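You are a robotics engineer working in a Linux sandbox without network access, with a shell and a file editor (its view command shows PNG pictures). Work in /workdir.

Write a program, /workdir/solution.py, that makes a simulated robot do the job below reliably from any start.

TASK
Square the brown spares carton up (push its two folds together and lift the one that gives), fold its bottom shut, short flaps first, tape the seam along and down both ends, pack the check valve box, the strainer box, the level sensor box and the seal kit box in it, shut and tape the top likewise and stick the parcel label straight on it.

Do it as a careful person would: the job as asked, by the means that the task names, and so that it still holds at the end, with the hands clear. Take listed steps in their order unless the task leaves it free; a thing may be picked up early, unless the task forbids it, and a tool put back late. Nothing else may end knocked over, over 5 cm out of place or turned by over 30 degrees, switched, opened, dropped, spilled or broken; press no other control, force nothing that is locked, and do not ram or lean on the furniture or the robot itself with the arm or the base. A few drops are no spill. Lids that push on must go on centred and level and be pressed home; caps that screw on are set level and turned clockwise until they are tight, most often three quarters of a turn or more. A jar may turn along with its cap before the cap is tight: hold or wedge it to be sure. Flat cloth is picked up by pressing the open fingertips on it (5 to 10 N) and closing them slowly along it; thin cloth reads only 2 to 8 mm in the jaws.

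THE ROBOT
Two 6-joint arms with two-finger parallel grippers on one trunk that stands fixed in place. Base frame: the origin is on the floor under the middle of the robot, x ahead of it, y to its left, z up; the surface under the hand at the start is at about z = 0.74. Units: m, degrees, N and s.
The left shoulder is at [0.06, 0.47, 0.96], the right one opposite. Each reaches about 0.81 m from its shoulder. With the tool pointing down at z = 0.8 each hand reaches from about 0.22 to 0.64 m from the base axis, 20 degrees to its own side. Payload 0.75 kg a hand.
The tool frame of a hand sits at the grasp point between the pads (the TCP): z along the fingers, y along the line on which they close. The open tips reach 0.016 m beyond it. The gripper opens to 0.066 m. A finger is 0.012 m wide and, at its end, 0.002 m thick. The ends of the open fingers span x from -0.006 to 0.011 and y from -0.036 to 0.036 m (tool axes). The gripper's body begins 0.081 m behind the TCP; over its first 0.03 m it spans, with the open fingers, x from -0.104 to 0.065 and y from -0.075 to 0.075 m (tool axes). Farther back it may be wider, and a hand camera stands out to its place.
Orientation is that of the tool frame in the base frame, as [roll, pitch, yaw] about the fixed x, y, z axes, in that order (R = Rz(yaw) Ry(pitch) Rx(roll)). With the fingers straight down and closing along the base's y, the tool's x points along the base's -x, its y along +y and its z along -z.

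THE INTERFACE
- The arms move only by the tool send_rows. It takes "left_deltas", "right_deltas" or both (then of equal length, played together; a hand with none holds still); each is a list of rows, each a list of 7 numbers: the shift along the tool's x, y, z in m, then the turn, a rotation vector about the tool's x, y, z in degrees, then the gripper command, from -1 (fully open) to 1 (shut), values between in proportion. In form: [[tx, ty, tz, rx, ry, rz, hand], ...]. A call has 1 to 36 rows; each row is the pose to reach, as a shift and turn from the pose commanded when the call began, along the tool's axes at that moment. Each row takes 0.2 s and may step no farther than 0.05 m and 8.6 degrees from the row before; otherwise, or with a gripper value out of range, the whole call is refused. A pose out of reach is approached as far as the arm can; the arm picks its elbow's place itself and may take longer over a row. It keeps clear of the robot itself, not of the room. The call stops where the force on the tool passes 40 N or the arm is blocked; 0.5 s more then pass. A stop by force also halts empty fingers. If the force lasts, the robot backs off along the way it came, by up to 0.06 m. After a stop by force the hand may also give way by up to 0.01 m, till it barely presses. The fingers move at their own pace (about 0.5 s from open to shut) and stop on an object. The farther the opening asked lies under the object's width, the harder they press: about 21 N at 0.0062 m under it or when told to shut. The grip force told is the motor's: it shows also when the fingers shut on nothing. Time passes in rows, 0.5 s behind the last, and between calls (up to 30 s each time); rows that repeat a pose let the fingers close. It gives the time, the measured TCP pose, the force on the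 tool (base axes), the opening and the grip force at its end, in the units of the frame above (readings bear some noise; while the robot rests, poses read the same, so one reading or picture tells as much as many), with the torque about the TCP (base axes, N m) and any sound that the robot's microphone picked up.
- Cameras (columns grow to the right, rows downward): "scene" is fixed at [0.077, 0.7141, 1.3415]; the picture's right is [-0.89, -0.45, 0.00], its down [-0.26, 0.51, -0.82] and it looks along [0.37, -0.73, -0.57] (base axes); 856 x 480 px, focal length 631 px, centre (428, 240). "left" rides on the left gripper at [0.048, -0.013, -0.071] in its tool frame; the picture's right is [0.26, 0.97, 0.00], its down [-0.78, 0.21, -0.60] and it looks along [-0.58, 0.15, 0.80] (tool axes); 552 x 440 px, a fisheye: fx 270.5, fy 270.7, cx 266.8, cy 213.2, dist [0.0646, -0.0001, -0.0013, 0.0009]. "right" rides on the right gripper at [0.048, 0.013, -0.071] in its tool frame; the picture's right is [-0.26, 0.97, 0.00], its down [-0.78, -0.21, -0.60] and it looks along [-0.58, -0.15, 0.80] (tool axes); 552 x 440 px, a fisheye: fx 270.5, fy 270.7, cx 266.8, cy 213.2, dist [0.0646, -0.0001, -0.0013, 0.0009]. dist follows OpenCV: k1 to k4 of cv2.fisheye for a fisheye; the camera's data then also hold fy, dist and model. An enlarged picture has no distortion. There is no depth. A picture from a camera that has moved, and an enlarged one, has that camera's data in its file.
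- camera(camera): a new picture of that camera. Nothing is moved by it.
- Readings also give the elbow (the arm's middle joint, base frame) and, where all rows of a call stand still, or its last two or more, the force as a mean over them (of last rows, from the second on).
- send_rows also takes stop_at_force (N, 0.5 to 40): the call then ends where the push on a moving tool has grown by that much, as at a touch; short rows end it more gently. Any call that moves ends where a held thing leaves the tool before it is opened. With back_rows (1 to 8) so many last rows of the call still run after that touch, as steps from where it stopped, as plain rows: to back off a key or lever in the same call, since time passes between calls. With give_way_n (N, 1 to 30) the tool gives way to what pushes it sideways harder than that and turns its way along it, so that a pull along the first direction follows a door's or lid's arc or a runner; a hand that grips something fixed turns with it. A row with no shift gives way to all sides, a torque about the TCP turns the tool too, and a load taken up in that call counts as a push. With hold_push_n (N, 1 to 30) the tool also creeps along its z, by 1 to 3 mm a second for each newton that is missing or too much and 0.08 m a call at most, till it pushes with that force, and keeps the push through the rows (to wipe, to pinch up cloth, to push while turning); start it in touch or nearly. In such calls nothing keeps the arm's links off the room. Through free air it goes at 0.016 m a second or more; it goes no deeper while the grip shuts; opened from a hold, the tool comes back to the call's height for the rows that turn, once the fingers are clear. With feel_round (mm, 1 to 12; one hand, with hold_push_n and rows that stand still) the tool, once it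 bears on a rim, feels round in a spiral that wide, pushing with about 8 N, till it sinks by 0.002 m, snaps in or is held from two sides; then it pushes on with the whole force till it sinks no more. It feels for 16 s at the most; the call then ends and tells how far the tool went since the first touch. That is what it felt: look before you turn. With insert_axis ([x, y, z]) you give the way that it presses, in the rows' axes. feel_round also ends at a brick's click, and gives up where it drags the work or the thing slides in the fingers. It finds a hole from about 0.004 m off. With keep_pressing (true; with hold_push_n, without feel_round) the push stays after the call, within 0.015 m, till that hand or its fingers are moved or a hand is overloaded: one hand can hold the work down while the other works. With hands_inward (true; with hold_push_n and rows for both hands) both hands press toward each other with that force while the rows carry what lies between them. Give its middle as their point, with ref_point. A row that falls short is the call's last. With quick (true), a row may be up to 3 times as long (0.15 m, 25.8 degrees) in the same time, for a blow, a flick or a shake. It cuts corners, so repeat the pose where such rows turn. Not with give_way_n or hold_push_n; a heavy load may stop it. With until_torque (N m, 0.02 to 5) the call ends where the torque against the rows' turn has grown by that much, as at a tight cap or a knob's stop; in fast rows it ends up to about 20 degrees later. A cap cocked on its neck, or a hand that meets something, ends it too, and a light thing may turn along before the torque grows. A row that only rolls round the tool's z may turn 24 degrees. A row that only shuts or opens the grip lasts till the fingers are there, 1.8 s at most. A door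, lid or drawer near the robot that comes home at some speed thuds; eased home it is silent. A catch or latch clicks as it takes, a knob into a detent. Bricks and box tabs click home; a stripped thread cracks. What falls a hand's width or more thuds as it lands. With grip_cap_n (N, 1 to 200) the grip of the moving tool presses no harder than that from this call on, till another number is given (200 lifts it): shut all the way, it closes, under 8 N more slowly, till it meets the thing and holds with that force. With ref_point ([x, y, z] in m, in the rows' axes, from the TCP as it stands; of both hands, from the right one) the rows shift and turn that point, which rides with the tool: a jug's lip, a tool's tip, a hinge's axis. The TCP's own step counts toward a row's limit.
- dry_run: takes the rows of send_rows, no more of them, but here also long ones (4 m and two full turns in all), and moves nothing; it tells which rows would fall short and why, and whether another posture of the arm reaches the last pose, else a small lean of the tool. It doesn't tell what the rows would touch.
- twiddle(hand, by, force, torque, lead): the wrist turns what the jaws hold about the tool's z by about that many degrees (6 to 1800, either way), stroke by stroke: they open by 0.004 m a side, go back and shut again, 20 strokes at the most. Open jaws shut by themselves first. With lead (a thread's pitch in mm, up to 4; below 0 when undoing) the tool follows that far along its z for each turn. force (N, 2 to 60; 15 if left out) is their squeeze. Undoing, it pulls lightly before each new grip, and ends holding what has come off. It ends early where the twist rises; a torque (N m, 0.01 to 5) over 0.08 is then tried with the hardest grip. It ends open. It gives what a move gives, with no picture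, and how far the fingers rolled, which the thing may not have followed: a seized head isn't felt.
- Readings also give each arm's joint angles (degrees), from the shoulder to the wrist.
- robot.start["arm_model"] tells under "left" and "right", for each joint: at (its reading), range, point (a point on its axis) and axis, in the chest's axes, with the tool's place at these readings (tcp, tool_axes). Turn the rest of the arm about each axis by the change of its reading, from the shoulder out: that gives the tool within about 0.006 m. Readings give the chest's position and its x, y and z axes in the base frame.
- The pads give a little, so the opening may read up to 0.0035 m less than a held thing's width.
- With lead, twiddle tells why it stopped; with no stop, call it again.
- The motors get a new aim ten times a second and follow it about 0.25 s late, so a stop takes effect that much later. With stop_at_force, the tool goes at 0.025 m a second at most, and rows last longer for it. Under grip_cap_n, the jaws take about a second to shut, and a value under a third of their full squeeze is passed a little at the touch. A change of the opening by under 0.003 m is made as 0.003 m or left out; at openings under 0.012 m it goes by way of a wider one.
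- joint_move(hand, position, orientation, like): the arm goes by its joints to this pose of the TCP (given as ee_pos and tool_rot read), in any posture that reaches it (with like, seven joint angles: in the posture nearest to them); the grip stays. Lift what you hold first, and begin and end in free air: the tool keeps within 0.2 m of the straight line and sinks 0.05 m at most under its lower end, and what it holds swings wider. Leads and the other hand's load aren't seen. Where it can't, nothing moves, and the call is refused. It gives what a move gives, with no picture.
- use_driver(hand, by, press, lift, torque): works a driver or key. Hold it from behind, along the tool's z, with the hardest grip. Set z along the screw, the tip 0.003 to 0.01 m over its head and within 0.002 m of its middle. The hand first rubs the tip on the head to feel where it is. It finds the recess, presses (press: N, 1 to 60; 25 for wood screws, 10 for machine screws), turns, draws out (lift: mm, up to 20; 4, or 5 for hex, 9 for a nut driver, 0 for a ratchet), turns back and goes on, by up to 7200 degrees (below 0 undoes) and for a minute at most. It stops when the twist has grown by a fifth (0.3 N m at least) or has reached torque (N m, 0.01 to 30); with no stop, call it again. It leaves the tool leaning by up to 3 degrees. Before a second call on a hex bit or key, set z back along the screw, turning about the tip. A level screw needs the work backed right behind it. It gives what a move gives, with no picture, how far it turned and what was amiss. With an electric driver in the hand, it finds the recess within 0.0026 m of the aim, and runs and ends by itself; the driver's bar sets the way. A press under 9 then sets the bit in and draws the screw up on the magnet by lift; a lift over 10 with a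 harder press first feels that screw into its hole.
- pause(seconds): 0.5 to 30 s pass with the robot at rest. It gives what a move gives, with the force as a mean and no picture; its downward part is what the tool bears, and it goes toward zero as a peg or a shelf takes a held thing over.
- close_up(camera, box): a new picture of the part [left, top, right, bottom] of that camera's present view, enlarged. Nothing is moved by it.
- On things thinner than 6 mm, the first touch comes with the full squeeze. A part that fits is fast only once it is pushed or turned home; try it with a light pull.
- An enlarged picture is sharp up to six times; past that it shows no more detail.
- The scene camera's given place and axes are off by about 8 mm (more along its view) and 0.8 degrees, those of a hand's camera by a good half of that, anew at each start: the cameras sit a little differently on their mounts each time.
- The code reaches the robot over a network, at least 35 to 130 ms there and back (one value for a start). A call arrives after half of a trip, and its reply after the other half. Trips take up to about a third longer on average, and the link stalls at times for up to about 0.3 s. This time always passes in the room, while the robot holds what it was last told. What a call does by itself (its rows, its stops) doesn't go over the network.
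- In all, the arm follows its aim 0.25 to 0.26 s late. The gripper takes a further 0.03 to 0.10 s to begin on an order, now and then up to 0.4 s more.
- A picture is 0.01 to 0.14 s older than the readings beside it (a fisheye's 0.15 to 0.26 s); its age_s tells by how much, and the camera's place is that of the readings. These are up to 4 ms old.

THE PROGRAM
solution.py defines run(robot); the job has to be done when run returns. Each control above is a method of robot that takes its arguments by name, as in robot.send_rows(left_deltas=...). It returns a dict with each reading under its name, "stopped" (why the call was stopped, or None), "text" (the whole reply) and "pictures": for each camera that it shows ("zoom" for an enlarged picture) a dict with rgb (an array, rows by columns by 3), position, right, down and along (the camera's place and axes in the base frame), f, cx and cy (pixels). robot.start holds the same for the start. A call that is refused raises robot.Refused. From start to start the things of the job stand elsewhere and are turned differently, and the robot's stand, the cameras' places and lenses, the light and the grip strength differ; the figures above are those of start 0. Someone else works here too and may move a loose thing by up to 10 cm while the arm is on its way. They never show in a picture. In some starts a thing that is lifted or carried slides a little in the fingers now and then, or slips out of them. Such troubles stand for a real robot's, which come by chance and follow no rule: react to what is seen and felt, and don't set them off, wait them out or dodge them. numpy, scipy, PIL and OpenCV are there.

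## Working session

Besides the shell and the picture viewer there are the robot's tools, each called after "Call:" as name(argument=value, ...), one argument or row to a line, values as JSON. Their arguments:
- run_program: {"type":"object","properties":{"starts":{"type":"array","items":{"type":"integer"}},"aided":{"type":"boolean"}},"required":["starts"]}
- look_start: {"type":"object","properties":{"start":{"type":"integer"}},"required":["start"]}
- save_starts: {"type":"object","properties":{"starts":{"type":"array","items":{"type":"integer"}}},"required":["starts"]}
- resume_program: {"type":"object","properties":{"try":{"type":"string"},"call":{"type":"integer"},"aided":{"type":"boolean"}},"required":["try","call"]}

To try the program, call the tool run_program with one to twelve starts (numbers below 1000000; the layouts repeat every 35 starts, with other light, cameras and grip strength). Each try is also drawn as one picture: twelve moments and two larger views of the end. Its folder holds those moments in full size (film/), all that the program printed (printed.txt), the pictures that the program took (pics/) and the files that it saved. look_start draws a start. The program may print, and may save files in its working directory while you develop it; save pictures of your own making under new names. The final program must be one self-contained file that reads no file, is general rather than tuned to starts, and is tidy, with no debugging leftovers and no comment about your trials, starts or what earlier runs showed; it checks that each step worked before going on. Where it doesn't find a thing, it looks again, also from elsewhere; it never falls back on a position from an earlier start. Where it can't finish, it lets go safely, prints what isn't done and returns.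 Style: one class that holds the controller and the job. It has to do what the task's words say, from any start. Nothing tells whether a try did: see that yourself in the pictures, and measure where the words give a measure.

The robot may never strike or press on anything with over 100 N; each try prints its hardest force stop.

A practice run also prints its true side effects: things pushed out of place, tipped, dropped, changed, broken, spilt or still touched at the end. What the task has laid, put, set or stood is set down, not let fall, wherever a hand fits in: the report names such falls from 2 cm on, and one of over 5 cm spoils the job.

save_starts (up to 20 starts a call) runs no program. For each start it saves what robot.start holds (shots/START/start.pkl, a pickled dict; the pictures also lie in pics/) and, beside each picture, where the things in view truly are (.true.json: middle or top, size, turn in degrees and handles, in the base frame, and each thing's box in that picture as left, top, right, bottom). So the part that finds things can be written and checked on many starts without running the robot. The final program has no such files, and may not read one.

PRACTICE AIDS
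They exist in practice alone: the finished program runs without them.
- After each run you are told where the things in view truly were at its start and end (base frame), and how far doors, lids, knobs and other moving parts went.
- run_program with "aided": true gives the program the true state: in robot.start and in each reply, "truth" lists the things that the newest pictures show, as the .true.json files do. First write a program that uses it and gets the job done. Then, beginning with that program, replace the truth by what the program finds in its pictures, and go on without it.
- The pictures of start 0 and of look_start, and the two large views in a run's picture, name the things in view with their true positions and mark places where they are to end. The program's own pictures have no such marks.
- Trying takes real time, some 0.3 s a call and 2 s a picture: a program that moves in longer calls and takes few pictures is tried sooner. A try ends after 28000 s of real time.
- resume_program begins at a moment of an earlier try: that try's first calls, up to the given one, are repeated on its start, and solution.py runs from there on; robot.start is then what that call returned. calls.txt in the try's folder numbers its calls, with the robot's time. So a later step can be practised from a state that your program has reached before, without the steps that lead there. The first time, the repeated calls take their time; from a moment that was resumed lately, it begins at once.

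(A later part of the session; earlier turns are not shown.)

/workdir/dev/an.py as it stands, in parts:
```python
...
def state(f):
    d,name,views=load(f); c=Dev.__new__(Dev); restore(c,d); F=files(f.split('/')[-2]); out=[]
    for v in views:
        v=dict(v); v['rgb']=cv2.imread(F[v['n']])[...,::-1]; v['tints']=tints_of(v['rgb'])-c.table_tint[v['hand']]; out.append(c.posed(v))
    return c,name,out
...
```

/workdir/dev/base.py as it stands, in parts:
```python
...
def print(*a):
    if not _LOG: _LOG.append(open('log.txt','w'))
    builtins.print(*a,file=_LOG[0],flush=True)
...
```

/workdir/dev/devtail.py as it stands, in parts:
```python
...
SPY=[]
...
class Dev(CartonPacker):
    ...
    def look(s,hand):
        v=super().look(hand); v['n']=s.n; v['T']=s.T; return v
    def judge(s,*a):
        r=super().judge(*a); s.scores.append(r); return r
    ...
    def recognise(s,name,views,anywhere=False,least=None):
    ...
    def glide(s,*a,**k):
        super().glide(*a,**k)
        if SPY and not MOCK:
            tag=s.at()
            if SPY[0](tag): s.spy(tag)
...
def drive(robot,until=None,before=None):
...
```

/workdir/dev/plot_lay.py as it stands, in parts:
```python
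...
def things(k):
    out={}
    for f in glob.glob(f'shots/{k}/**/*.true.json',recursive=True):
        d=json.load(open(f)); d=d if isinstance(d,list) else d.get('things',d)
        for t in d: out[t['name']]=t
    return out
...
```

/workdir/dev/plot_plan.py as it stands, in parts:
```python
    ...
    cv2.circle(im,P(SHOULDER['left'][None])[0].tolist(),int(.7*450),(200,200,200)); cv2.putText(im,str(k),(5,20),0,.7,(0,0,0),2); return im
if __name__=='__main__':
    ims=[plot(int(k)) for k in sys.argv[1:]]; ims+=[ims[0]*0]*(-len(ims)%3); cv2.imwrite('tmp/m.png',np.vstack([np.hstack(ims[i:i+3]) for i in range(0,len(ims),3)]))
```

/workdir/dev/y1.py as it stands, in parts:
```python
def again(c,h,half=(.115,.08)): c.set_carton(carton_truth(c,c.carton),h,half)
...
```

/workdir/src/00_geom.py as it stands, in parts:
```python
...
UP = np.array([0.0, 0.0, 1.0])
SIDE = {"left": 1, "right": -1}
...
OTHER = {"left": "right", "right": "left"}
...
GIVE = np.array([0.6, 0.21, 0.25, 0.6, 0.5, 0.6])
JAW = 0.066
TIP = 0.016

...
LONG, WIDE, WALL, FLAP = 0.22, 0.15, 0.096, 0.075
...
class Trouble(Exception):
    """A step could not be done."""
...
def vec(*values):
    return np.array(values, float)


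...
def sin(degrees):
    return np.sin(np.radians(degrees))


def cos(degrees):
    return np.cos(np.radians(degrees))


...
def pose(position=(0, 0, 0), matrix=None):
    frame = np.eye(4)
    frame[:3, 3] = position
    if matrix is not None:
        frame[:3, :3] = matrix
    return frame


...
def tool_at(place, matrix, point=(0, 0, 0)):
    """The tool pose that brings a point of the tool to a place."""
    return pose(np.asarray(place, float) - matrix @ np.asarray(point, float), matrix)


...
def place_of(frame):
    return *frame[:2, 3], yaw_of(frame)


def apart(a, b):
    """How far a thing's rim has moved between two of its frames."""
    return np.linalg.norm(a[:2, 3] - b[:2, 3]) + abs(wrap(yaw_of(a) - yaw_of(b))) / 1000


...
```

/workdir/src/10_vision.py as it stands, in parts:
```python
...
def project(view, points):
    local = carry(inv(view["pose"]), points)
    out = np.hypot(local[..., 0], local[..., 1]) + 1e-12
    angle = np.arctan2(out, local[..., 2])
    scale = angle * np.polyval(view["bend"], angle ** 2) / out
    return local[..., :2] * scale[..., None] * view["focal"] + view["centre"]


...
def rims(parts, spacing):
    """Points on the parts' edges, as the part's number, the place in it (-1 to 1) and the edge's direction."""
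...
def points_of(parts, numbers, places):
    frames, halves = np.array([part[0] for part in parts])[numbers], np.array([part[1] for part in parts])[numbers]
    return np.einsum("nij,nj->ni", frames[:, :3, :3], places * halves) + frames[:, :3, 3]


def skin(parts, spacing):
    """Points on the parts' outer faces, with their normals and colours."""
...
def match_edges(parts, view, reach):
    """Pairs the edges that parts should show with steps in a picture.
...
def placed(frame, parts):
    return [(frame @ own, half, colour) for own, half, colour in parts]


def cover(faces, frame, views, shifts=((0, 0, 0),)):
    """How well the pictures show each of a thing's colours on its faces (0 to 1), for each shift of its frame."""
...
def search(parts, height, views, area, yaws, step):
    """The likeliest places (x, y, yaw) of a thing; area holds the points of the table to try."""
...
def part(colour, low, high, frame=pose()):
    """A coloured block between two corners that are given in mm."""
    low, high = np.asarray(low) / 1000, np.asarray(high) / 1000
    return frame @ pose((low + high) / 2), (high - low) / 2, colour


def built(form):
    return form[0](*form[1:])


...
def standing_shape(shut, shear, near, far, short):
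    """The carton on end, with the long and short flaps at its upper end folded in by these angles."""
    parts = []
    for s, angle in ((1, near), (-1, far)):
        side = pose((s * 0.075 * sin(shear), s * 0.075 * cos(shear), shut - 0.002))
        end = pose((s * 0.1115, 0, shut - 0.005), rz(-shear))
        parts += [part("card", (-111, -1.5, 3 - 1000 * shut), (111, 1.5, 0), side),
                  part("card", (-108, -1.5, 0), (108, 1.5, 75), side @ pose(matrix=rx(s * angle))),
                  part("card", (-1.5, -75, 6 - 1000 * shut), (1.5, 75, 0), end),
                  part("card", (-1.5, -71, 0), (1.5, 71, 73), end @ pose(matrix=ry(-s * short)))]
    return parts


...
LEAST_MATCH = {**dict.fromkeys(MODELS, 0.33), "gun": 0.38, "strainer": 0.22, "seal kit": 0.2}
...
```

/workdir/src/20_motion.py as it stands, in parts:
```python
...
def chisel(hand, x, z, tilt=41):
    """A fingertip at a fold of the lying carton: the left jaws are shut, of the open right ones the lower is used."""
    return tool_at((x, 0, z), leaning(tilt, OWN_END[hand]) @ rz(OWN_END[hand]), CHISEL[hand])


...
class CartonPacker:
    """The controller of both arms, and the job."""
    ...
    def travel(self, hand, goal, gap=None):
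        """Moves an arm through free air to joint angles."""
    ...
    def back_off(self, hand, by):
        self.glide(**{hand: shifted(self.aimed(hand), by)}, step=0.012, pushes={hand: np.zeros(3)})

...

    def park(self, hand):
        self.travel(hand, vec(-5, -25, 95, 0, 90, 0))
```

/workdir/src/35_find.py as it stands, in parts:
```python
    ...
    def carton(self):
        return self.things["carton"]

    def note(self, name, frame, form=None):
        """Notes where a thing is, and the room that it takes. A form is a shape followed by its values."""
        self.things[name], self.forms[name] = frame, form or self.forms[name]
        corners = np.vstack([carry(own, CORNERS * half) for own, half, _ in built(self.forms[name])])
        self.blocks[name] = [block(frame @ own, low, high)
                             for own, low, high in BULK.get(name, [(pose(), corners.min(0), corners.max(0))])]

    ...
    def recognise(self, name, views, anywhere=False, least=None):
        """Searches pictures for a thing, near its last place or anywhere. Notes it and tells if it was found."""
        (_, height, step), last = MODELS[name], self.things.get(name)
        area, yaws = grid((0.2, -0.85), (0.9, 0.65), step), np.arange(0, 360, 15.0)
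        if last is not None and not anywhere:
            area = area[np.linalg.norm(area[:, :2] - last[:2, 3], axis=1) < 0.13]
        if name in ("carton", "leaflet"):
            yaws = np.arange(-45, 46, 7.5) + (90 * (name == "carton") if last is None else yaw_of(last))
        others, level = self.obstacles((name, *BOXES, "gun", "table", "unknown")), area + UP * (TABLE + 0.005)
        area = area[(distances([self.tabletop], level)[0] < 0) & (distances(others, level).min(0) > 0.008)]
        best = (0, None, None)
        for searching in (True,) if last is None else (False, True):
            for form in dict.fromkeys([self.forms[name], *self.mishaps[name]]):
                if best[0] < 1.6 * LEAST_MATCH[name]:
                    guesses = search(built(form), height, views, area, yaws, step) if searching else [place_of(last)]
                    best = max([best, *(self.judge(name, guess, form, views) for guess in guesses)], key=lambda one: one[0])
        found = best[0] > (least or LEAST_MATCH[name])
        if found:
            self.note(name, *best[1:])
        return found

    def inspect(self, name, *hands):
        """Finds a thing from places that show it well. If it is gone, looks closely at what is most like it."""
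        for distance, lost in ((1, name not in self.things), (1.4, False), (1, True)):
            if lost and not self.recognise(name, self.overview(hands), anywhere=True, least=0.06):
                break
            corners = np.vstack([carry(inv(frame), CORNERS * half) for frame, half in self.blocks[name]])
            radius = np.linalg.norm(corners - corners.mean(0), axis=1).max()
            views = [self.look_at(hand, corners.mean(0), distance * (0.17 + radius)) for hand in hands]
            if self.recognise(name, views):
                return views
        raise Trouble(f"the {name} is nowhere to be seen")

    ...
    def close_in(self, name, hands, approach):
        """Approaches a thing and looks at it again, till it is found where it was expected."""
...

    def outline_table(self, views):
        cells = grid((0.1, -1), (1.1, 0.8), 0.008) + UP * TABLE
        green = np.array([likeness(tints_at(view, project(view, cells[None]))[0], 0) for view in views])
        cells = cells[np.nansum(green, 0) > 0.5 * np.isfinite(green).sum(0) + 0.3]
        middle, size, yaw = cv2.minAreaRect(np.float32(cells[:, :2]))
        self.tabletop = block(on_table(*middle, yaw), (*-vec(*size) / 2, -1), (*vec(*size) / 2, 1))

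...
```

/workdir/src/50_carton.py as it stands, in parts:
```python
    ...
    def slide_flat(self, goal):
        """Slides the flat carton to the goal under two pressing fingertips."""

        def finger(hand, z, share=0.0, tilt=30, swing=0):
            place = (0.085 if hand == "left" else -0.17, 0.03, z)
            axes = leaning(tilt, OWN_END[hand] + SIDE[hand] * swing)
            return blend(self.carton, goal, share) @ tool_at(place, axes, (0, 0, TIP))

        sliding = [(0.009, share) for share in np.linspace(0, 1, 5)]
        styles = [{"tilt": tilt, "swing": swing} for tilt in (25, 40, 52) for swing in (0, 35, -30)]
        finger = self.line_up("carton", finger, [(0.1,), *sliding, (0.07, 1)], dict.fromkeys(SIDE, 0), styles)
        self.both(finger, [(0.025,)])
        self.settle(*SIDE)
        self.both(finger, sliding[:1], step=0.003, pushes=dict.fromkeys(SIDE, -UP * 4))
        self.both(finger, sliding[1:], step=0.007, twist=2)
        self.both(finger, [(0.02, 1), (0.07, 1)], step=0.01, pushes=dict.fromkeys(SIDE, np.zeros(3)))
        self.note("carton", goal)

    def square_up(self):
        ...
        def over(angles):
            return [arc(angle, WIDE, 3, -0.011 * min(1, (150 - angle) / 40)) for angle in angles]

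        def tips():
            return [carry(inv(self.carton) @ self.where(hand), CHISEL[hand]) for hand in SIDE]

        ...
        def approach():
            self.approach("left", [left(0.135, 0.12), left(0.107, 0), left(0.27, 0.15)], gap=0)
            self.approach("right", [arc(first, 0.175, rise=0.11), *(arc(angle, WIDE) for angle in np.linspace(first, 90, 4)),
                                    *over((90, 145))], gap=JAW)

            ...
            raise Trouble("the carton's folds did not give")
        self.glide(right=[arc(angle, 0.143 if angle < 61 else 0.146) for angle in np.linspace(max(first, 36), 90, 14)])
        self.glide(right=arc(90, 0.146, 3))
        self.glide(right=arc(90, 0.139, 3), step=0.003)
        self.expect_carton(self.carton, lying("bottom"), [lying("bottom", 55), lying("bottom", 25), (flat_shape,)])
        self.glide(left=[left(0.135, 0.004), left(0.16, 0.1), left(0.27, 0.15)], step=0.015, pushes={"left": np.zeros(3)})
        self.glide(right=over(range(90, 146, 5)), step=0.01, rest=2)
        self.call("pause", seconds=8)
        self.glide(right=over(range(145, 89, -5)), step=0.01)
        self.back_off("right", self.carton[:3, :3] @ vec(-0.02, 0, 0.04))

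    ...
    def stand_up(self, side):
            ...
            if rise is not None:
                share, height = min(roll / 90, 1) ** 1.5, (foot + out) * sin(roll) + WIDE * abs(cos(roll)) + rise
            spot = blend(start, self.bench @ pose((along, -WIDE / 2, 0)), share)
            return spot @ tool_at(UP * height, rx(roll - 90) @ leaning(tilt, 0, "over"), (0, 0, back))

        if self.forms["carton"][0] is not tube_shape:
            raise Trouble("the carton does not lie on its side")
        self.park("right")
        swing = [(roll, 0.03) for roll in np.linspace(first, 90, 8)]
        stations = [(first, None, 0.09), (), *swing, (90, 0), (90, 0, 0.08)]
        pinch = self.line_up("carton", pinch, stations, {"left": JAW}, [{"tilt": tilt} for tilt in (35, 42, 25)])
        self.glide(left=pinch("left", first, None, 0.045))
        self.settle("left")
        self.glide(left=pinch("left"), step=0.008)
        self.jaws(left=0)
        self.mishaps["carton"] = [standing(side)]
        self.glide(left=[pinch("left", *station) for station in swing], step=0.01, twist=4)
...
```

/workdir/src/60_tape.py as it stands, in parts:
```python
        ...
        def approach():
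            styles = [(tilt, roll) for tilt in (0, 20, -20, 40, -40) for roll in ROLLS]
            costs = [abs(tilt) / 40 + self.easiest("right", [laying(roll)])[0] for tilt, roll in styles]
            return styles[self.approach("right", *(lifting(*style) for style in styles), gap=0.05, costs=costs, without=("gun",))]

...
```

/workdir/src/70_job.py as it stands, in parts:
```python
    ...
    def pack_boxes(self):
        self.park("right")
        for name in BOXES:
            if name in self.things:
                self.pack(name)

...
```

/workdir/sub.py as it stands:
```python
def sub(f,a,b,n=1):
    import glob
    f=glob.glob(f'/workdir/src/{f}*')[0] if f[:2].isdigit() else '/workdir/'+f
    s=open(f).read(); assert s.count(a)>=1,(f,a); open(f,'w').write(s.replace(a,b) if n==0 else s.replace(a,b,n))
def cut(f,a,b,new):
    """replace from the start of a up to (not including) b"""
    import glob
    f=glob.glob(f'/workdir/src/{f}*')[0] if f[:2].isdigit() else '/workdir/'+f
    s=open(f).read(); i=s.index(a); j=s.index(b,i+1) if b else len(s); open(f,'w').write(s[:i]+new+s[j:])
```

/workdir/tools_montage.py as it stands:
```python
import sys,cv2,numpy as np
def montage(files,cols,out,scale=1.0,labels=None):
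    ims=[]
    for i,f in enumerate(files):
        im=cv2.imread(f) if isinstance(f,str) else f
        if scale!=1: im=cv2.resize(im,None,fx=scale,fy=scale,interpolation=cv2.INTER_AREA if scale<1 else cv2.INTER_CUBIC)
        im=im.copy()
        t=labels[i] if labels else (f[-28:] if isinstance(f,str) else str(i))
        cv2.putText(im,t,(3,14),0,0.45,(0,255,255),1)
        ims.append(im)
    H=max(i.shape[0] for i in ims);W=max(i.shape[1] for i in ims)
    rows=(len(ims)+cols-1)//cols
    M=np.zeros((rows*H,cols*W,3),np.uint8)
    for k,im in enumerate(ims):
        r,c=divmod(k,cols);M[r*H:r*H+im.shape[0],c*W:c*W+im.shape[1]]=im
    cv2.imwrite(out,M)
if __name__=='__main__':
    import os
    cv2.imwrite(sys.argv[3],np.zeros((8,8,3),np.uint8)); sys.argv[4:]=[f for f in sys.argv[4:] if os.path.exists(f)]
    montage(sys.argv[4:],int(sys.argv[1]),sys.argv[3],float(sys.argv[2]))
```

```bash
cd /workdir; for s in 62 49 53 46 54 68 51 57 67 40; do echo "#### $s"; awk '/== stand/{exit} /square_u|stand_up2|carto ins|TROUBLE|carto clo.*form/' runs/064_start$s/log.txt | cut -c1-135 | sed 's/B[-0-9./]* T[-0-9./]*//; s/[0-9]*\/[0-9]*\/[0-9]*\/[0-9/]*/../' | head -24; done
```

```text
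#### 62
  <72> square_u38 le 4,-2,-0 re -7,-1,-2 C -3,-5,1 y-2 t0 w2   
  <75> square_u38 le 5,-0,-1 re -7,-1,-3 C -2,-6,1 y-2 t0 w2   
  <78> square_u38 le 5,-2,0 re -7,-0,-2 C -2,-6,1 y-2 t0 w2   
  <80> square_u44 le 5,-3,-1 re -7,-3,-0 C -3,-8,1 y-2 t0 w33   
  <82> square_u48 le 4,-3,-1 re -1,-2,3 C -5,-7,2 y-2 t1 w91   
  <87> square_u53 le -0,-0,-2 re -4,-5,16 C 10,-8,1 y-4 t0 w135   
  <90> square_u55 le 1,0,-1 re 1,0,-1 C -102,-2,15 y-1 t7 w124   
 [95] carto ins .. NO form [88] w117 
 [99] carto ins .. NO form [88] w78 
 [107] carto ins .. mv -9,68,51 err -242,1,1,1
 [111] carto ins .. NO
 TROUBLE 111 the carton is nowhere to be seen ['is_squar2014', 'inspect1179']
 [121] carto ins .. mv -204,-38,1 err -93,2,-1,-0 form [56] w48 
 [125] carto clo 67 mv 27,-7,-2 err -120,1,-3,1 form [42] w40 
 [129] carto clo 54 mv 25,-17,-4 err -122,1,-1,1 form [39] w38 
 [133] carto clo 61 mv 24,-11,-3 err -122,-0,-3,2 form [41] w39 
 TROUBLE 133 the carton does not stay in its place ['open_tub2010', 'slide_fl1316', 'line_up992']
 [141] carto ins 73 mv 1,-2,-2 err -94,2,0,-0 form [55] w54 
 TROUBLE 142 the right hand cannot work at [ 0.383 -0.088  0.846] ['open_tub2011', 'square_u1350', 'close_in1190']
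 [149] carto ins 79 mv -1,0,0 err -94,2,-0,-0 form [55] w54 
 TROUBLE 150 the right hand cannot work at [ 0.384 -0.089  0.846] ['open_tub2011', 'square_u1350', 'close_in1190']
 [157] carto ins 76 mv -0,-0,-0 err -93,2,0,-0 form [56] w54 
 TROUBLE 158 the right hand cannot work at [ 0.384 -0.089  0.846] ['open_tub2011', 'square_u1350', 'close_in1190']
 [165] carto ins 80 mv 0,1,0 err -93,1,-0,-0 form [56] w54 
#### 49
 TROUBLE 57 the strainer is no longer where it was ['open_tub2008', 'clear_bo1659', 'move_box1649']
 [63] carto ins 91 mv -1,1,-0 err -2,-2,2,0
  <113> square_u38 le 5,-2,-1 re -7,-2,-1 C 1,3,3 y-0 t0 w2   
  <116> square_u38 le 5,-2,-1 re -7,-1,-3 C 1,2,3 y-0 t0 w2   
  <119> square_u38 le 4,-2,-1 re -8,-0,-4 C 1,0,3 y-0 t0 w2   
  <121> square_u44 le 4,-3,-1 re -7,-1,-3 C 1,-1,3 y-0 t0 w33   
  <123> square_u48 le 4,-4,-0 re -1,-1,4 C -1,-1,4 y-0 t1 w91   
  <128> square_u53 le 2,1,1 re -2,-6,20 C 15,-3,3 y-0 t0 w135   
  <131> square_u55 le 2,1,2 re 3,-0,10 C -8,3,3 y1 t0 w95   
 [136] carto ins 88 mv -9,1,1 err -2,-2,3,-0 form [91] w91 
 [139] carto clo 60 mv 5,-1,-1 err 3,-3,1,-1 form [92] w91 
  <145> stand_up24 le -0,-0,-1 re -0,0,1 C 40,98,138 y8 t87 w90   o2
 [152] carto ins 63 mv -1,-0,0 err -1,-4,1,0 form [1, 0, 0, 0] w89 
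#### 53
  <95> square_u38 le 4,-2,-1 re -9,-2,-2 C 1,-3,2 y-1 t0 w2   
  <98> square_u38 le 5,-4,-1 re -8,-2,-1 C 1,-4,2 y-1 t0 w2   
  <100> square_u44 le 4,-4,-1 re -8,-3,2 C 1,-5,2 y-1 t0 w33   
  <102> square_u48 le 3,-5,-1 re -1,-3,5 C -1,-5,3 y-1 t1 w91   
  <107> square_u53 le -0,-1,-1 re -3,-7,20 C 15,-5,2 y-1 t0 w135   
  <110> square_u55 le 1,0,-0 re -0,-0,-1 C -64,0,2 y-1 t0 w115   
 [115] carto ins 79 mv -66,4,-0 err -2,4,4,0 form [93] w92 
 [118] carto clo .. mv 21,-50,-2 err 19,-46,-1,-2 form [72] w92 
 TROUBLE 118 the left hand cannot work at [0.362 0.003 1.035] ['stand_tu2022', 'stand_up1435', 'line_up992']
 [124] carto ins .. mv -23,51,2 err -2,5,5,1 form [91] w92 
 [128] carto ins 79 mv 0,-1,-0 err -2,3,4,1 form [92] w92 
 [131] carto clo .. mv -69,-46,-3 err -70,-44,-2,-2 form [106] w92 
 TROUBLE 131 the left hand cannot work at [0.362 0.003 1.035] ['stand_tu2022', 'stand_up1435', 'line_up992']
 [137] carto ins 77 mv 66,50,3 err -2,4,5,1 form [92] w92 
 [141] carto ins 72 mv 1,-2,-0 err -2,2,4,1 form [92] w92 
 [144] carto clo .. mv 12,-46,-1 err 11,-45,-1,-1 form [71] w92 
 TROUBLE 144 the left hand cannot work at [0.362 0.003 1.035] ['stand_tu2022', 'stand_up1435', 'line_up992']
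 [150] carto ins .. mv -15,49,1 err -3,5,5,1 form [92] w92 
 [154] carto ins 79 mv 1,-1,0 err -2,4,4,1 form [92] w92 
 [157] carto clo .. mv 18,-49,-3 err 17,-45,-1,-2 form [71] w92 
 TROUBLE 157 the left hand cannot work at [0.362 0.003 1.035] ['stand_tu2022', 'stand_up1435', 'line_up992']
 [163] carto ins .. mv -22,48,3 err -3,4,6,1 form [91] w92 
 [167] carto ins 71 mv 1,-1,0 err -2,4,5,1 form [92] w92 
 [170] carto clo .. mv 15,-49,-2 err 14,-45,-1,-2 form [72] w92 
#### 46
  <99> square_u38 le 4,-1,-1 re -8,-5,1 C 5,-8,2 y1 t0 w2   
  <102> square_u38 le 5,0,-2 re -7,-3,1 C 5,-9,2 y0 t0 w2   
  <104> square_u44 le 4,-1,-1 re -8,-5,2 C 5,-10,2 y1 t0 w32   
  <106> square_u48 le 4,-1,-1 re -1,-3,5 C 2,-9,3 y0 t1 w91   
  <111> square_u53 le 0,1,-3 re -1,-9,22 C 21,-14,2 y0 t0 w135   
  <114> square_u55 le 1,1,-2 re 3,-3,10 C 6,-7,2 y1 t0 w91   
 [119] carto ins 77 mv -0,-1,0 err -6,6,1,-1 form [89] w89 
 [122] carto clo 55 mv 10,1,-4 err 4,6,2,-5 form [91] w89 
  <127> stand_up24 le 1,2,-1 re -0,2,-1 C 1,82,136 y11 t88 w88   o2
 [134] carto ins 70 mv -11,-1,0 err -5,5,1,-1 form [4, -1, 0, 0] w85 
#### 54
  <112> square_u38 le 4,-4,-1 re -8,-3,-1 C 2,-2,2 y-0 t0 w2   
  <114> square_u44 le 4,-4,-1 re -8,-3,1 C 2,-2,2 y-0 t0 w33   
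  <116> square_u48 le 3,-5,-1 re -2,-1,4 C -0,-1,3 y-1 t1 w90   
  <121> square_u53 le -2,-1,-4 re 1,-7,20 C 19,-2,2 y-0 t0 w135   
  <124> square_u55 le -1,-1,-2 re 6,0,8 C -1,5,2 y2 t0 w94   
 [129] carto ins 80 mv -3,6,1 err -2,1,3,-1 form [91] w91 
 [132] carto clo .. mv 1,-2,-0 err -2,-1,3,-1 form [90] w91 
  <137> stand_up24 le 3,-1,1 re -2,0,-3 C 74,89,136 y-1 t87 w90   o2
 [144] carto ins 62 mv 4,-1,0 err -1,-2,-1,-1 form [1, -1, -2, 0] w89 
#### 68
  <133> square_u38 le 5,-4,-1 re -10,-2,-1 C 0,-3,3 y-0 t0 w2   
  <135> square_u44 le 4,-5,-0 re -12,-4,-1 C -1,-4,3 y-0 t0 w32   
  <137> square_u48 le 3,-4,-1 re -4,-3,5 C -3,-4,4 y-0 t1 w91   
  <142> square_u53 le -3,1,-2 re -2,-7,22 C 17,-8,3 y-0 t0 w135   
  <145> square_u55 le -1,2,-2 re 6,-1,10 C -13,-0,3 y-0 t0 w98   
 [150] carto ins 87 mv -16,3,0 err -2,3,4,0 form [93] w92 
 [153] carto clo .. mv -15,-120,-1 err -17,-117,0,-1 form [63] w92 
 [155] carto clo .. mv -9,-17,2 err -20,-83,1,0 form [71] w89 
  <160> stand_up24 le 1,1,-2 re -1,2,1 C 106,176,182 y17 t91 w79   o9
 [167] carto ins .. mv 32,23,18 err -14,4,1,1 form [1, 1, -8, -2] w79 
#### 51
 TROUBLE 69 the left hand cannot reach [ 0.581 -0.027  0.774] ['open_tub2008', 'clear_bo1659', 'move_box1647']
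 [76] carto ins 91 mv -0,1,-0 err -2,-2,2,-0
  <129> square_u38 le 5,-3,-1 re -9,-3,-1 C 2,4,3 y-0 t0 w2   
  <131> square_u44 le 5,-5,-1 re -10,-3,-1 C 2,2,3 y-0 t0 w32   
  <133> square_u48 le 4,-5,-1 re -2,-2,4 C -1,3,4 y-0 t1 w91   
  <138> square_u53 le -0,-1,-1 re -2,-7,21 C 17,-1,3 y1 t0 w135   
  <141> square_u55 le 0,0,-0 re 3,-1,10 C -6,6,3 y1 t0 w95   
 [146] carto ins 85 mv -9,4,1 err -3,-2,3,-0 form [91] w92 
 [149] carto clo 61 mv 9,0,0 err 6,-2,4,0 form [90] w92 
  <154> stand_up24 le -1,0,-1 re -1,1,1 C 38,72,131 y6 t87 w90   o2
 [161] carto ins 61 mv -3,-0,1 err -3,-3,-0,-0 form [1, 0, -2, 0] w89 
#### 57
  <107> square_u38 le 5,-3,-1 re -8,-6,1 C 2,1,1 y-1 t0 w2   
  <109> square_u44 le 4,-3,-2 re -8,-3,-0 C 3,1,2 y-1 t1 w33   
  <111> square_u48 le 4,-3,-1 re -1,-2,3 C 0,2,4 y-2 t1 w92   
  <116> square_u53 le 1,-1,-1 re -2,-9,21 C 15,-1,1 y0 t0 w135   
  <119> square_u55 le 2,0,-0 re 4,-1,10 C -1,7,1 y0 t0 w92   
 [124] carto ins 83 mv -2,9,1 err -1,2,5,1 form [89] w90 
 [127] carto clo 64 mv 6,-1,-1 err 5,1,1,-0 form [90] w90 
  <132> stand_up24 le 1,0,-0 re -1,2,-0 C 64,82,136 y-1 t87 w89   o2
 [139] carto ins 75 mv -1,-1,0 err -2,1,4,0 form [2, -1, 0, 1] w88 
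#### 67
 TROUBLE 105 the left hand cannot reach [ 0.479 -0.123  0.76 ] ['open_tub2010', 'slide_fl1319', 'both996']
 [113] carto ins 88 mv 2,3,0 err 0,6,1,0
 TROUBLE 120 the left hand cannot reach [ 0.48  -0.121  0.76 ] ['open_tub2010', 'slide_fl1319', 'both996']
 [128] carto ins 89 mv 0,3,0 err 1,6,0,0
 TROUBLE 136 the left hand cannot reach [ 0.479 -0.124  0.76 ] ['open_tub2010', 'slide_fl1319', 'both996']
 [144] carto ins 90 mv 3,3,0 err 1,6,1,0
 TROUBLE 150 the left hand cannot reach [ 0.479 -0.122  0.76 ] ['open_tub2010', 'slide_fl1319', 'both996']
 [158] carto ins 91 mv 2,3,1 err 1,6,1,0
 TROUBLE 167 the left hand cannot reach [ 0.478 -0.124  0.761] ['open_tub2010', 'slide_fl1319', 'both996']
 [176] carto ins 75 mv 4,2,0 err 1,6,-2,0
 TROUBLE 182 the left hand cannot reach [ 0.478 -0.124  0.761] ['open_tub2010', 'slide_fl1319', 'both996']
 [190] carto ins 86 mv 4,2,0 err 1,6,0,0
#### 40
  <102> square_u38 le 4,-2,-0 re -7,-2,0 C -0,-3,3 y1 t0 w2   
  <104> square_u44 le 4,-2,-1 re -9,-4,1 C -0,-4,3 y1 t0 w32   
  <106> square_u48 le 4,-2,-1 re -3,-2,3 C -3,-4,4 y1 t1 w90   
  <111> square_u53 le -1,-1,-1 re -1,-8,19 C 14,-10,3 y1 t0 w135   
  <114> square_u55 le 0,-1,-0 re 4,-2,10 C -0,-4,3 y1 t0 w91   
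 [119] carto ins 84 mv 1,0,1 err 1,4,2,0 form [90] w89 
 [122] carto clo 57 mv 3,2,-0 err 4,6,2,-0 form [89] w89 
  <129> stand_up24 le 2,-1,-2 re -2,2,1 C 36,100,136 y6 t88 w89   o2
 [136] carto ins 60 mv -0,0,0 err 2,2,-1,-1 form [2, -1, -2, 0] w88 
```

```bash
cd /workdir; cat dev/an.py tmp/t6.py sub.py mk; grep -n "line_up\|close_in(" src/*.py | cut -c1-150; cat src/55_boxes.py
```

```text
import sys,os,glob
sys.path.insert(0,'/workdir'); os.chdir('/workdir')
exec(''.join(open(f).read() for f in sorted(glob.glob('src/*.py')) if '99_' not in f)+open('dev/devtail.py').read()+open('dev/consts.py').read())
from tools_montage import montage
cv2.imwrite('tmp/m.png',np.zeros((8,8,3),np.uint8))
def load(f): return pickle.load(open(f,'rb'))
exec(open('pm').read().split("if __name__")[0].split('\n',2)[2])
def state(f):
    d,name,views=load(f); c=Dev.__new__(Dev); restore(c,d); F=files(f.split('/')[-2]); out=[]
    for v in views:
        v=dict(v); v['rgb']=cv2.imread(F[v['n']])[...,::-1]; v['tints']=tints_of(v['rgb'])-c.table_tint[v['hand']]; out.append(c.posed(v))
    return c,name,out
def truth(views):
    T={}
    for v in views: T.update(v['T'])
    return T
exec(open('/workdir/dev/an.py').read())
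for f in ['runs/058_start19/r0307gun.pkl','runs/058_start19/r0309gun.pkl','runs/058_start19/r0313gun.pkl','runs/058_start19/r0315gun.pkl','runs/058_start14/r0338gun.pkl','runs/058_start14/r0340gun.pkl','runs/058_start14/r0344gun.pkl','runs/058_start19/r0288gun.pkl']:
    c,name,views=state(f); t=truth(views).get('blue tape gun'); c.may_have_toppled('gun'); c.scores=[]; t0=time.time()
    ok=CartonPacker.recognise(c,'gun',views,len(views)>1)
    print(f[-22:],t['centre'],t['yaw'],t['tilt'],'/'.join(f'{100*r[0]:.0f}' for r in c.scores),ok and (np.round(place_of(c.things["gun"]),3),c.forms['gun'][0].__name__),round(time.time()-t0))
def sub(f,a,b,n=1):
    import glob
    f=glob.glob(f'/workdir/src/{f}*')[0] if f[:2].isdigit() else '/workdir/'+f
    s=open(f).read(); assert s.count(a)>=1,(f,a); open(f,'w').write(s.replace(a,b) if n==0 else s.replace(a,b,n))
def cut(f,a,b,new):
    """replace from the start of a up to (not including) b"""
    import glob
    f=glob.glob(f'/workdir/src/{f}*')[0] if f[:2].isdigit() else '/workdir/'+f
    s=open(f).read(); i=s.index(a); j=s.index(b,i+1) if b else len(s); open(f,'w').write(s[:i]+new+s[j:])
#!/usr/bin/env python3
# ./mk dev/exp.py [run state]  -> dev solution.py ;  ./mk final -> clean solution.py
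import sys,glob,pickle,base64,zlib,os
os.chdir('/workdir')
src=''.join(open(f).read() for f in sorted(glob.glob('src/*.py')) if sys.argv[1]=='final' or '99_' not in f)
if sys.argv[1]!='final':
    st=''
    if len(sys.argv)>2:
        raw=open(f'runs/{sys.argv[2]}/state_{sys.argv[3]}.pkl','rb').read(); st=base64.b64encode(zlib.compress(raw)).decode(); print('resume call',pickle.loads(raw)['n'])
    src+=open('dev/devtail.py').read()+open('dev/consts.py').read()+open('dev/truthful.py').read()+f'STATE={st!r}\nFROM={(sys.argv[3] if st else None)!r}\n'+open(sys.argv[1]).read()
compile(src,'solution.py','exec'); open('solution.py','w').write(src)
src/20_motion.py:306:    def line_up(self, name, tool, stations, gaps, styles=({},)):
src/20_motion.py:319:        self.close_in(name, gaps, approach)
src/35_find.py:111:    def close_in(self, name, hands, approach):
src/50_carton.py:13:        finger = self.line_up("carton", finger, [(0.1,), *sliding, (0.07, 1)], dict.fromkeys(SIDE, 0), styles)
src/50_carton.py:47:        self.close_in("carton", SIDE, approach)
src/50_carton.py:99:        tip = self.line_up("carton", tip, stations, {"left": 0, "right": JAW}, [{"toward": way} for way in (0, -20, 20)])
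src/50_carton.py:132:        pinch = self.line_up("carton", pinch, stations, {"left": JAW}, [{"tilt": tilt} for tilt in (35, 42, 25)])
src/50_carton.py:157:        finger = self.line_up("carton", finger, [(0, 0.02, 0.13), *bend[::3]], dict.fromkeys(SIDE, 0))
src/50_carton.py:177:        straddle = self.line_up("carton", straddle, [(0, 0.05), *bend[::4]], dict.fromkeys(SIDE, JAW))
src/50_carton.py:199:        pinch = self.line_up("carton", pinch, [(0, 0.08), *folding[::3], *moving], dict.fromkeys(SIDE, 0.05), styles)
src/55_boxes.py:38:        held = self.close_in(name, ["left"], approach)
src/55_boxes.py:92:        finger = self.line_up(name, finger, [(0.07, 0.03), (0,), (0, 0.07)], {"left": 0}, styles)
src/60_tape.py:22:        grip = self.close_in("gun", ["right"], lambda: self.over_gun(lambda: self.things["gun"], (0.14, 0.06, 0), gap=0.05))
src/60_tape.py:104:        tilt, roll = self.close_in("gun", ["right"], approach)
src/65_label.py:11:        pinch = self.line_up("label", pinch, way, {"left": 0.022}, [{"swing": swing} for swing in (0, -20, -40)])
    # ---- boxes

    def size(self, name):
        """Length, width and height of a box as it lies."""
        frame, half, _ = built(self.forms[name])[0]
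        return 2 * np.abs(frame[:3, :3] @ half)

    def footprint(self, name):
        length, width, _ = self.size(name)
        return outline(-length / 2, length / 2, width / 2, 0)

    def may_have_toppled(self, name):
        toppled = partial(box_shape, name, True) if name in BOXES else upturned_gun_shape
        self.forms[name] = MODELS[name][:1]
        self.mishaps[name] = [self.forms[name], (toppled,)]

    def choose_grip(self, name, tilts, along=0.0, leans=(0,)):
        """The easiest grip across a box's width, as (cost, tool pose in the box's frame); the first tilt is best."""
        _, width, height = self.size(name)
        choices = [(roll, tilt, lean) for roll in ROLLS for tilt in tilts for lean in leans]
        grips = [roll @ pose((along, 0, height - 0.005), rx(lean) @ leaning(tilt, 0, "under"))
                 for roll, tilt, lean in choices]
        ways = [descent(self.things[name] @ grip) for grip in grips]
        costs = [abs(tilt - tilts[0]) / 15 + abs(lean) / 6 for _, tilt, lean in choices]
        cost, which, _ = self.easiest("left", ways, costs, (name,), width + 0.02)
        return cost, None if which is None else grips[which]

    def take_box(self, name, choose):
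        """Picks a box up with the grip that choose() gives."""

        def approach():
            held = choose()[1]
            if held is None:
                raise Trouble(f"the {name} box is out of reach")
            self.approach("left", descent(self.things[name] @ held), gap=self.size(name)[1] + 0.02, without=(name,))
            return held

        held = self.close_in(name, ["left"], approach)
        grip, width = self.things[name] @ held, self.size(name)[1]
        self.glide(left=[shifted(grip, UP * rise) for rise in (0.06, 0.035)])
        self.settle("left")
        self.confirm(name, "left")
        self.glide(left=grip, step=0.008)
        self.settle("left")
        if self.lag("left") < 0.009:
            self.jaws(left=0)
        if abs(self.opening("left") - width + 0.002) > 0.005:
            self.may_have_toppled(name)
            raise Trouble(f"the fingers missed the {name} box")
        self.hold("left", name, held, self.footprint(name))
        self.back_off("left", UP * 0.06)

    def release_box(self, name, room):
        """Opens the jaws a little wider than the box, once it is felt to be still held and in its place."""
        width = self.size(name)[1]
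        if self.opening("left") < width / 2 or self.lag("left") > 0.015:
            raise Trouble(f"the {name} box did not get to its place")
        self.jaws(left=width + room)
        self.unload("left")

    def put_box(self):
        """Puts the held box on a free spot, turned so that it is easy to pack from there."""
        name, held = self.holding["left"], self.held["left"]
        spot = self.free_spot(name)
        spots = [spot @ pose(matrix=rz(angle)) @ roll for angle in (0, 15, -15) for roll in ROLLS]
        spot = spots[self.approach("left", *[[shifted(spot @ held, UP * 0.07), spot @ held] for spot in spots], without=())]
        self.glide(left=shifted(spot @ held, UP * 0.025))
        self.settle("left")
        self.glide(left=shifted(spot @ held, UP * 0.001), step=0.005)
        self.release_box(name, 0.018)
        self.note(name, spot)
        self.back_off("left", UP * 0.07)

    def drag_box(self, name):
        """Drags a box that is out of reach toward the left arm, under a fingertip."""
        height, others = self.size(name)[2], self.obstacles((name, "table"))
        toward = heading(SHOULDER["left"] - self.things[name][:3, 3])
        ring = carry(self.things[name], self.footprint(name) + UP * height / 2)

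        def cost(swing):
            way = [ring + rz(toward + swing)[:, 0] * far for far in (0.02, 0.045, 0.07)]
            return max(0, 0.012 - distances(others, np.vstack(way)).min()) / 0.005 - cos(swing)

        pull = rz(toward + min(range(-70, 71, 10), key=cost))[:, 0]

        def finger(hand, rise, far=0.0, tilt=55, swing=0):
            box = self.things[name]
            spot = carry(box, (0.012 * np.sign(box[:3, 0] @ pull), 0, height))
            return tool_at(spot + UP * rise + pull * far, leaning(tilt, toward + swing), (0, 0, TIP))

        styles = [{"tilt": tilt, "swing": swing} for swing in (0, -25, 25) for tilt in (45, 58, 33)]
        finger = self.line_up(name, finger, [(0.07, 0.03), (0,), (0, 0.07)], {"left": 0}, styles)
        self.glide(left=finger("left", 0.015))
        self.settle("left")
        self.glide(left=finger("left", 0), step=0.003, pushes={"left": -UP * 4})
        self.glide(left=finger("left", 0, 0.07), step=0.005)
        self.back_off("left", UP * 0.06)
        self.note(name, shifted(self.things[name], pull * 0.07))

    def move_box(self, name):
        choose = partial(self.choose_grip, name, (15, 0, 28, 40, 50), leans=(0, 12, -12))
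        for _ in range(3):
            if choose()[0] > 9:
                self.drag_box(name)
                self.inspect(name, "left")
        self.take_box(name, choose)
        self.put_box()

    def in_the_way(self, name):
        return distances(self.work_area(), carry(self.things[name], self.footprint(name))).min() < 0

    def clear_boxes(self):
        """Moves the boxes that lie where the carton is worked on, or that could not be packed from where they lie."""
        for name in sorted(BOXES, key=lambda name: np.linalg.norm(self.things[name][:3, 3] - SHOULDER["left"])):
            if self.in_the_way(name) or self.packing_grip(name)[0] > 4:
                self.move_box(name)

    @staticmethod
    def packing_style(name):
        """The hand's tilt and its place along the box, so that it fits between the short flaps."""
        return (31, 0.016) if SLOTS[name][0] < 0 else (15, -0.007)

    def packing_grip(self, name):
        tilt, along = self.packing_style(name)
        return self.choose_grip(name, (tilt, tilt - 9, tilt + 9), along)

    def pack(self, name):
        if self.tries:
            self.inspect(name, "left")
        if self.packing_grip(name)[0] > 6:
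            self.move_box(name)
        self.inspect("carton", "left")
        self.take_box(name, partial(self.packing_grip, name))
        (tilt, along), (x, y) = self.packing_style(name), SLOTS[name]
        grip = pose((along, 0, self.size(name)[2] - 0.005), leaning(tilt, 0, "under"))

        def slot(rise, share=1.0):
            high = max(0, rise - 0.11) / 0.08
            axes = ry(16 * high) @ rx(11 * np.sign(y) * (1 - high))
            return self.carton @ pose((x, y * share, 0.033 + rise), axes) @ pose((0, 0, -0.017)) @ grip

        self.approach("left", [slot(0.19), slot(0.11), slot(0)])
        self.glide(left=slot(0.11))
        self.settle("left")
        self.glide(left=slot(0.04), step=0.01)
        self.settle("left")
        self.glide(left=slot(0), step=0.005)
        self.release_box(name, 0.007)
        del self.things[name]
        self.glide(left=[slot(0.04, 0.85), slot(0.11, 0.7), slot(0.19, 0.6)], step=0.012)

    def in_carton(self, name, views):
        """Whether pictures show a fair patch of a box's colour inside the carton."""
        length, width, height = BOXES[name]
        cells = carry(self.carton, grid((-0.105, -0.07), (0.105, 0.07), 0.004) + UP * (height + 0.005))
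        colour = COLOUR[box_shape(name)[0][2]]
        shown = np.any([likeness(tints_at(view, project(view, cells[None]))[0], colour) > 0.7 for view in views], 0)
        return shown.sum() * 0.004 ** 2 > 0.25 * length * width
```

```bash
cd /workdir; export OMP_NUM_THREADS=1; cat > tmp/t7.py <<'E'
exec(open('/workdir/dev/an.py').read())
def overlay(v,parts,reach=3):
    im=np.ascontiguousarray(v['rgb'][...,::-1]).copy(); im=np.uint8(255*(im/255)**.75); im[~np.isfinite(v['shown'][...,0])]//=3
    eye=v['pose'][:3,3]; n,p,d=rims(parts,.004); 
    for u in project(v,points_of(parts,n,p)): cv2.circle(im,tuple(np.int32(u.round())),0,(255,255,0),-1)
    m=match_edges(parts,v,reach)
    for u in m[2]: cv2.circle(im,tuple(np.int32(u.round())),2,(0,0,255),-1)
    cv2.putText(im,f'{len(m[2])}/{m[-1]}',(5,20),0,.6,(0,255,255),2)
    return im
if __name__=='__main__':
    c,name,views=state('runs/064_start54/r0280cart.pkl'); rows=[]
    for form in [c.forms['carton'],*c.mishaps['carton']]:
        s,F,f=CartonPacker.judge(c,'carton',place_of(c.carton),form,views); print(s,place_of(F),f,cover(skin(placed(F,built(f)),.0125),pose(),views))
        rows.append(np.hstack([overlay(v,placed(F,built(f))) for v in views]))
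    cv2.imwrite('tmp/m.png',np.vstack(rows))
E
timeout 200 python3 tmp/t7.py
```

```text
0.44743099797174396 (np.float64(0.38978262705962863), np.float64(-0.03319527709315564), np.float64(93.47106256199231)) (<function standing_shape at 0x7fbd56daf380>, np.float64(0.09999952994599753), np.float64(-2.053839411523529), np.float64(2.0395490929258226), np.float64(-3.6251141575582277), np.float64(-0.2776708334545033)) [0.7849]
0.5529164663303413 (np.float64(0.4366281482620914), np.float64(-0.03018884465855525), np.float64(93.7774593080891)) (<function tube_shape at 0x7fbd56daf240>, np.float64(91.93914386253341), np.float64(0.05199950419465124)) [0.8449]
```

View /workdir/tmp/m.png

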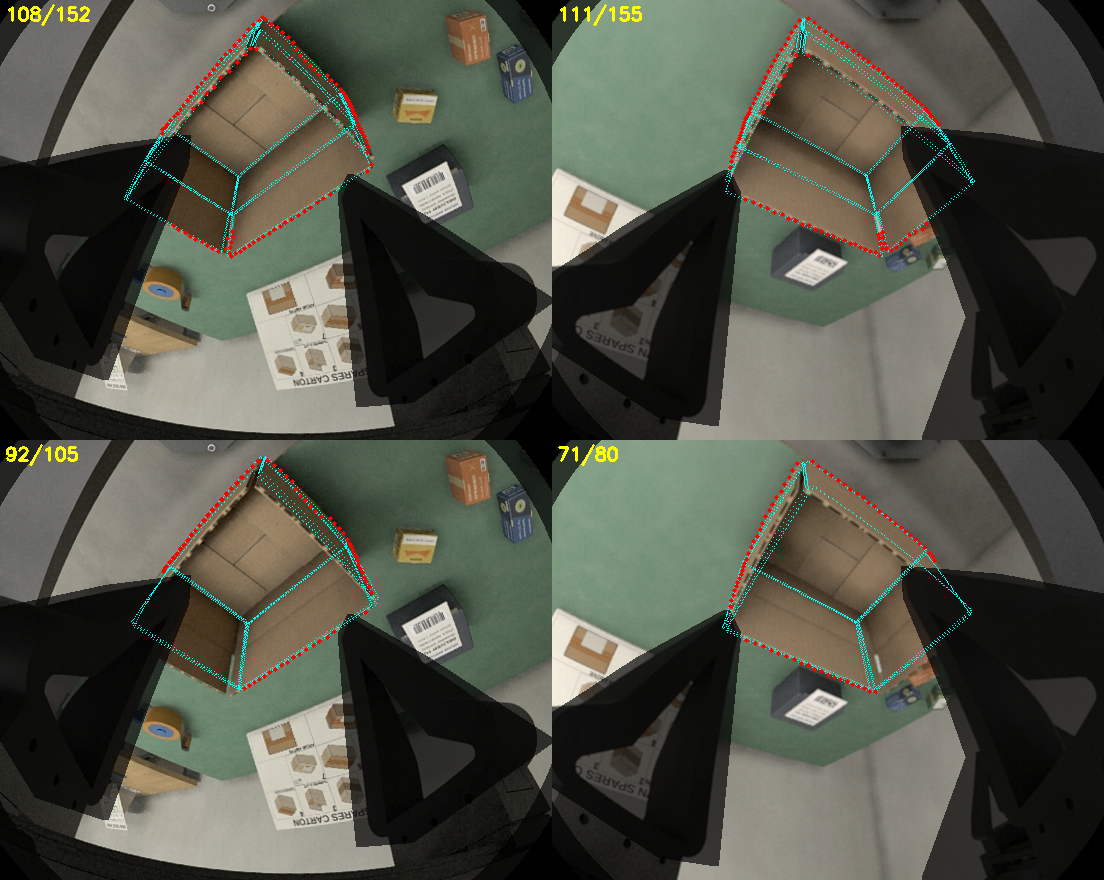

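```bash
cd /workdir; export OMP_NUM_THREADS=1; cp -r src old/src_0750; cat > tmp/e17.py <<'E'
from sub import *
sub('10','''    parts = []
    for s, angle in ((1, near), (-1, far)):''','''    parts = [part("card", (-108, -72, 0), (108, 72, 6))] * int(shut < 0.13)
    for s, angle in ((1, near), (-1, far)):''')
# priors in recognise
cut('35','        best = (0, None, None)','    def inspect','''        fits = [(0, 0, None, None)]
        for searching in (True,) if last is None else (False, True):
            for form in dict.fromkeys([self.forms[name], *self.mishaps[name]]):
                if max(one[0] for one in fits) < 1.6 * LEAST_MATCH[name]:
                    guesses = search(built(form), height, views, area, yaws, step) if searching else [place_of(last)]
                    for match, frame, fitted in (self.judge(name, guess, form, views) for guess in guesses):
                        surprise = last is not None and (apart(last, frame) > 0.03 or form[0] != self.forms[name][0])
                        fits.append((match, match * (0.8 if surprise else 1), frame, fitted))
        fits = [one[1:] for one in fits if one[0] > (least or LEAST_MATCH[name])]
        if fits:
            self.note(name, *max(fits, key=lambda one: one[0])[1:])
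        return bool(fits)

''')
cut('35','    def close_in','    def outline_table','''    def close_in(self, name, hands, approach):
        """Approaches a thing and looks at it again. If it is not found where expected, inspects it and begins anew."""
        for _ in range(4):
            expected, form, result = self.things[name], self.forms[name], approach()
            if self.recognise(name, [self.look(hand) for hand in hands]) and apart(expected, self.things[name]) < 0.018:
                return result
            self.note(name, expected, form)
            self.inspect(name, *(SIDE if name == "carton" else hands))
            if apart(expected, self.things[name]) < 0.012:
                return approach()
        raise Trouble(f"the {name} does not stay in its place")

''')
sub('20','''        def approach():
            for hand, gap in gaps.items():''','''        def approach():
            if name == "carton" and len(gaps) == 1:
                self.park(OTHER[next(iter(gaps))])
            for hand, gap in gaps.items():''')
sub('50','''        self.park("right")
        swing = [''','''        swing = [''')
sub('20','''    def park(self, hand):
        self.travel(hand, vec(-5, -25, 95, 0, 90, 0))''','''    def park(self, hand):
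        if np.abs(self.goal[hand] - PARKED).max() > 1:
            self.travel(hand, PARKED)''')
sub('00','JAW = 0.066\n','PARKED = np.array([-5.0, -25, 95, 0, 90, 0])\nJAW = 0.066\n')
# slide_flat: more styles
sub('50','''tilt=30, swing=0):
            place = (0.085 if hand == "left" else -0.17, 0.03, z)''','''tilt=30, swing=0, near=0.03):
            place = (0.085 if hand == "left" else -0.17, near, z)''')
sub('50','''for tilt in (25, 40, 52) for swing in (0, 35, -30)]''','''for tilt in (25, 40, 52) for swing in (0, 35, -30)]
        styles[3:3] = [{"tilt": tilt, "swing": 35, "near": 0.095} for tilt in (40, 52)]''')
# return from the overbend on the other finger
sub('50','''        def tips():''','''        def back(angles):
            """The other finger alone rides on top, so that the first comes out of the fold."""
            places = [(JAW - LONG / 2 - WIDE * cos(angle), 0, table["right"] + WIDE * sin(angle) - 0.006) for angle in angles]
            return [self.carton @ tool_at(place, chisel("right", 0, 0, -10)[:3, :3], (0, JAW / 2, TIP)) for place in places]

        def tips():''')
sub('50','''*over((90, 145))], gap=JAW)''','''*over((90, 145)), *back((140, 90))], gap=JAW)''')
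sub('50','''        self.glide(right=over(range(145, 89, -5)), step=0.01)
        self.back_off("right", self.carton[:3, :3] @ vec(-0.02, 0, 0.04))''','''        self.glide(right=back([140]), step=0.005, twist=2)
        self.glide(right=back(range(135, 89, -5)), step=0.01)
        self.back_off("right", UP * 0.045)''')
E
PYTHONPATH=. python3 tmp/e17.py; cat > dev/z6.py <<'E'
SPY.append(lambda tag: tag[:8]=='square_u' and int(tag[8:])>52 or tag=='stand_up23')
def run(robot): drive(robot,'shortsb')
E
./mk dev/z6.py; timeout 100 python3 tmp/t7.py;  timeout 280 ./mockall "62 53 67" "54 68 40" 2>&1 | tail -30
```

```text
0.6461349234569322 (np.float64(0.3898467473911198), np.float64(-0.03430090864693833), np.float64(93.81915555905864)) (<function standing_shape at 0x7f7bc71fb4c0>, np.float64(0.09999756219993795), np.float64(-2.534627953727309), np.float64(0.0), np.float64(-4.722291130841516), np.float64(-3.0403070009248583)) [0.8327]
0.5529164663303413 (np.float64(0.4366281482620914), np.float64(-0.03018884465855525), np.float64(93.7774593080891)) (<function tube_shape at 0x7f7bc71fb380>, np.float64(91.93914386253341), np.float64(0.05199950419465124)) [0.8449]
Traceback (most recent call last):
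  File "/workdir/dev/mock.py", line 61, in <module>
    m=Mock(k); g['log']('START',k)
  File "/workdir/dev/mock.py", line 10, in __init__
    st=pickle.load(open(f'/workdir/shots/{k}/start.pkl','rb')); s.pics={c:st[c] for c in('scene','left','right')} if 'scene' in st else st['pictures']
                   ~~~~^^^^^^^^^^^^^^^^^^^^^^^^^^^^^^^^^^^^^^
FileNotFoundError: [Errno 2] No such file or directory: '/workdir/shots/54/start.pkl'
Traceback (most recent call last):
  File "/workdir/dev/mock.py", line 61, in <module>
    m=Mock(k); g['log']('START',k)
  File "/workdir/dev/mock.py", line 10, in __init__
    st=pickle.load(open(f'/workdir/shots/{k}/start.pkl','rb')); s.pics={c:st[c] for c in('scene','left','right')} if 'scene' in st else st['pictures']
                   ~~~~^^^^^^^^^^^^^^^^^^^^^^^^^^^^^^^^^^^^^^
FileNotFoundError: [Errno 2] No such file or directory: '/workdir/shots/62/start.pkl'

 0 places [(0.31, -0.12, 105), (0.34, -0.11, 86), (0.34, -0.0, 100)] edge 0.19 square {l stand slide_fl: -5} tapet {r stand tape_sea: -4} 
 2 places [(0.38, -0.16, 112), (0.36, -0.06, 93), (0.36, -0.02, 100)] edge 0.27 tapet {r stand tape_sea: -4} 
 4 places [(0.5, -0.11, 69), (0.36, -0.08, 93), (0.38, -0.03, 100)] edge 0.265 tapet {r stand tape_sea: -4} 
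 8 places [(0.45, -0.1, 75), (0.36, -0.09, 93), (0.36, -0.05, 100)] edge 0.22 tapet {r stand tape_sea: -4} 
 11 places [(0.36, -0.05, 101), (0.38, -0.08, 93), (0.38, -0.03, 100)] edge 0.27 tapet {r stand tape_sea: -4} 
 27 places [(0.45, -0.12, 75), (0.33, -0.11, 93), (0.34, -0.02, 100)] edge 0.21 tapet {r stand tape_sea: -4} 
```

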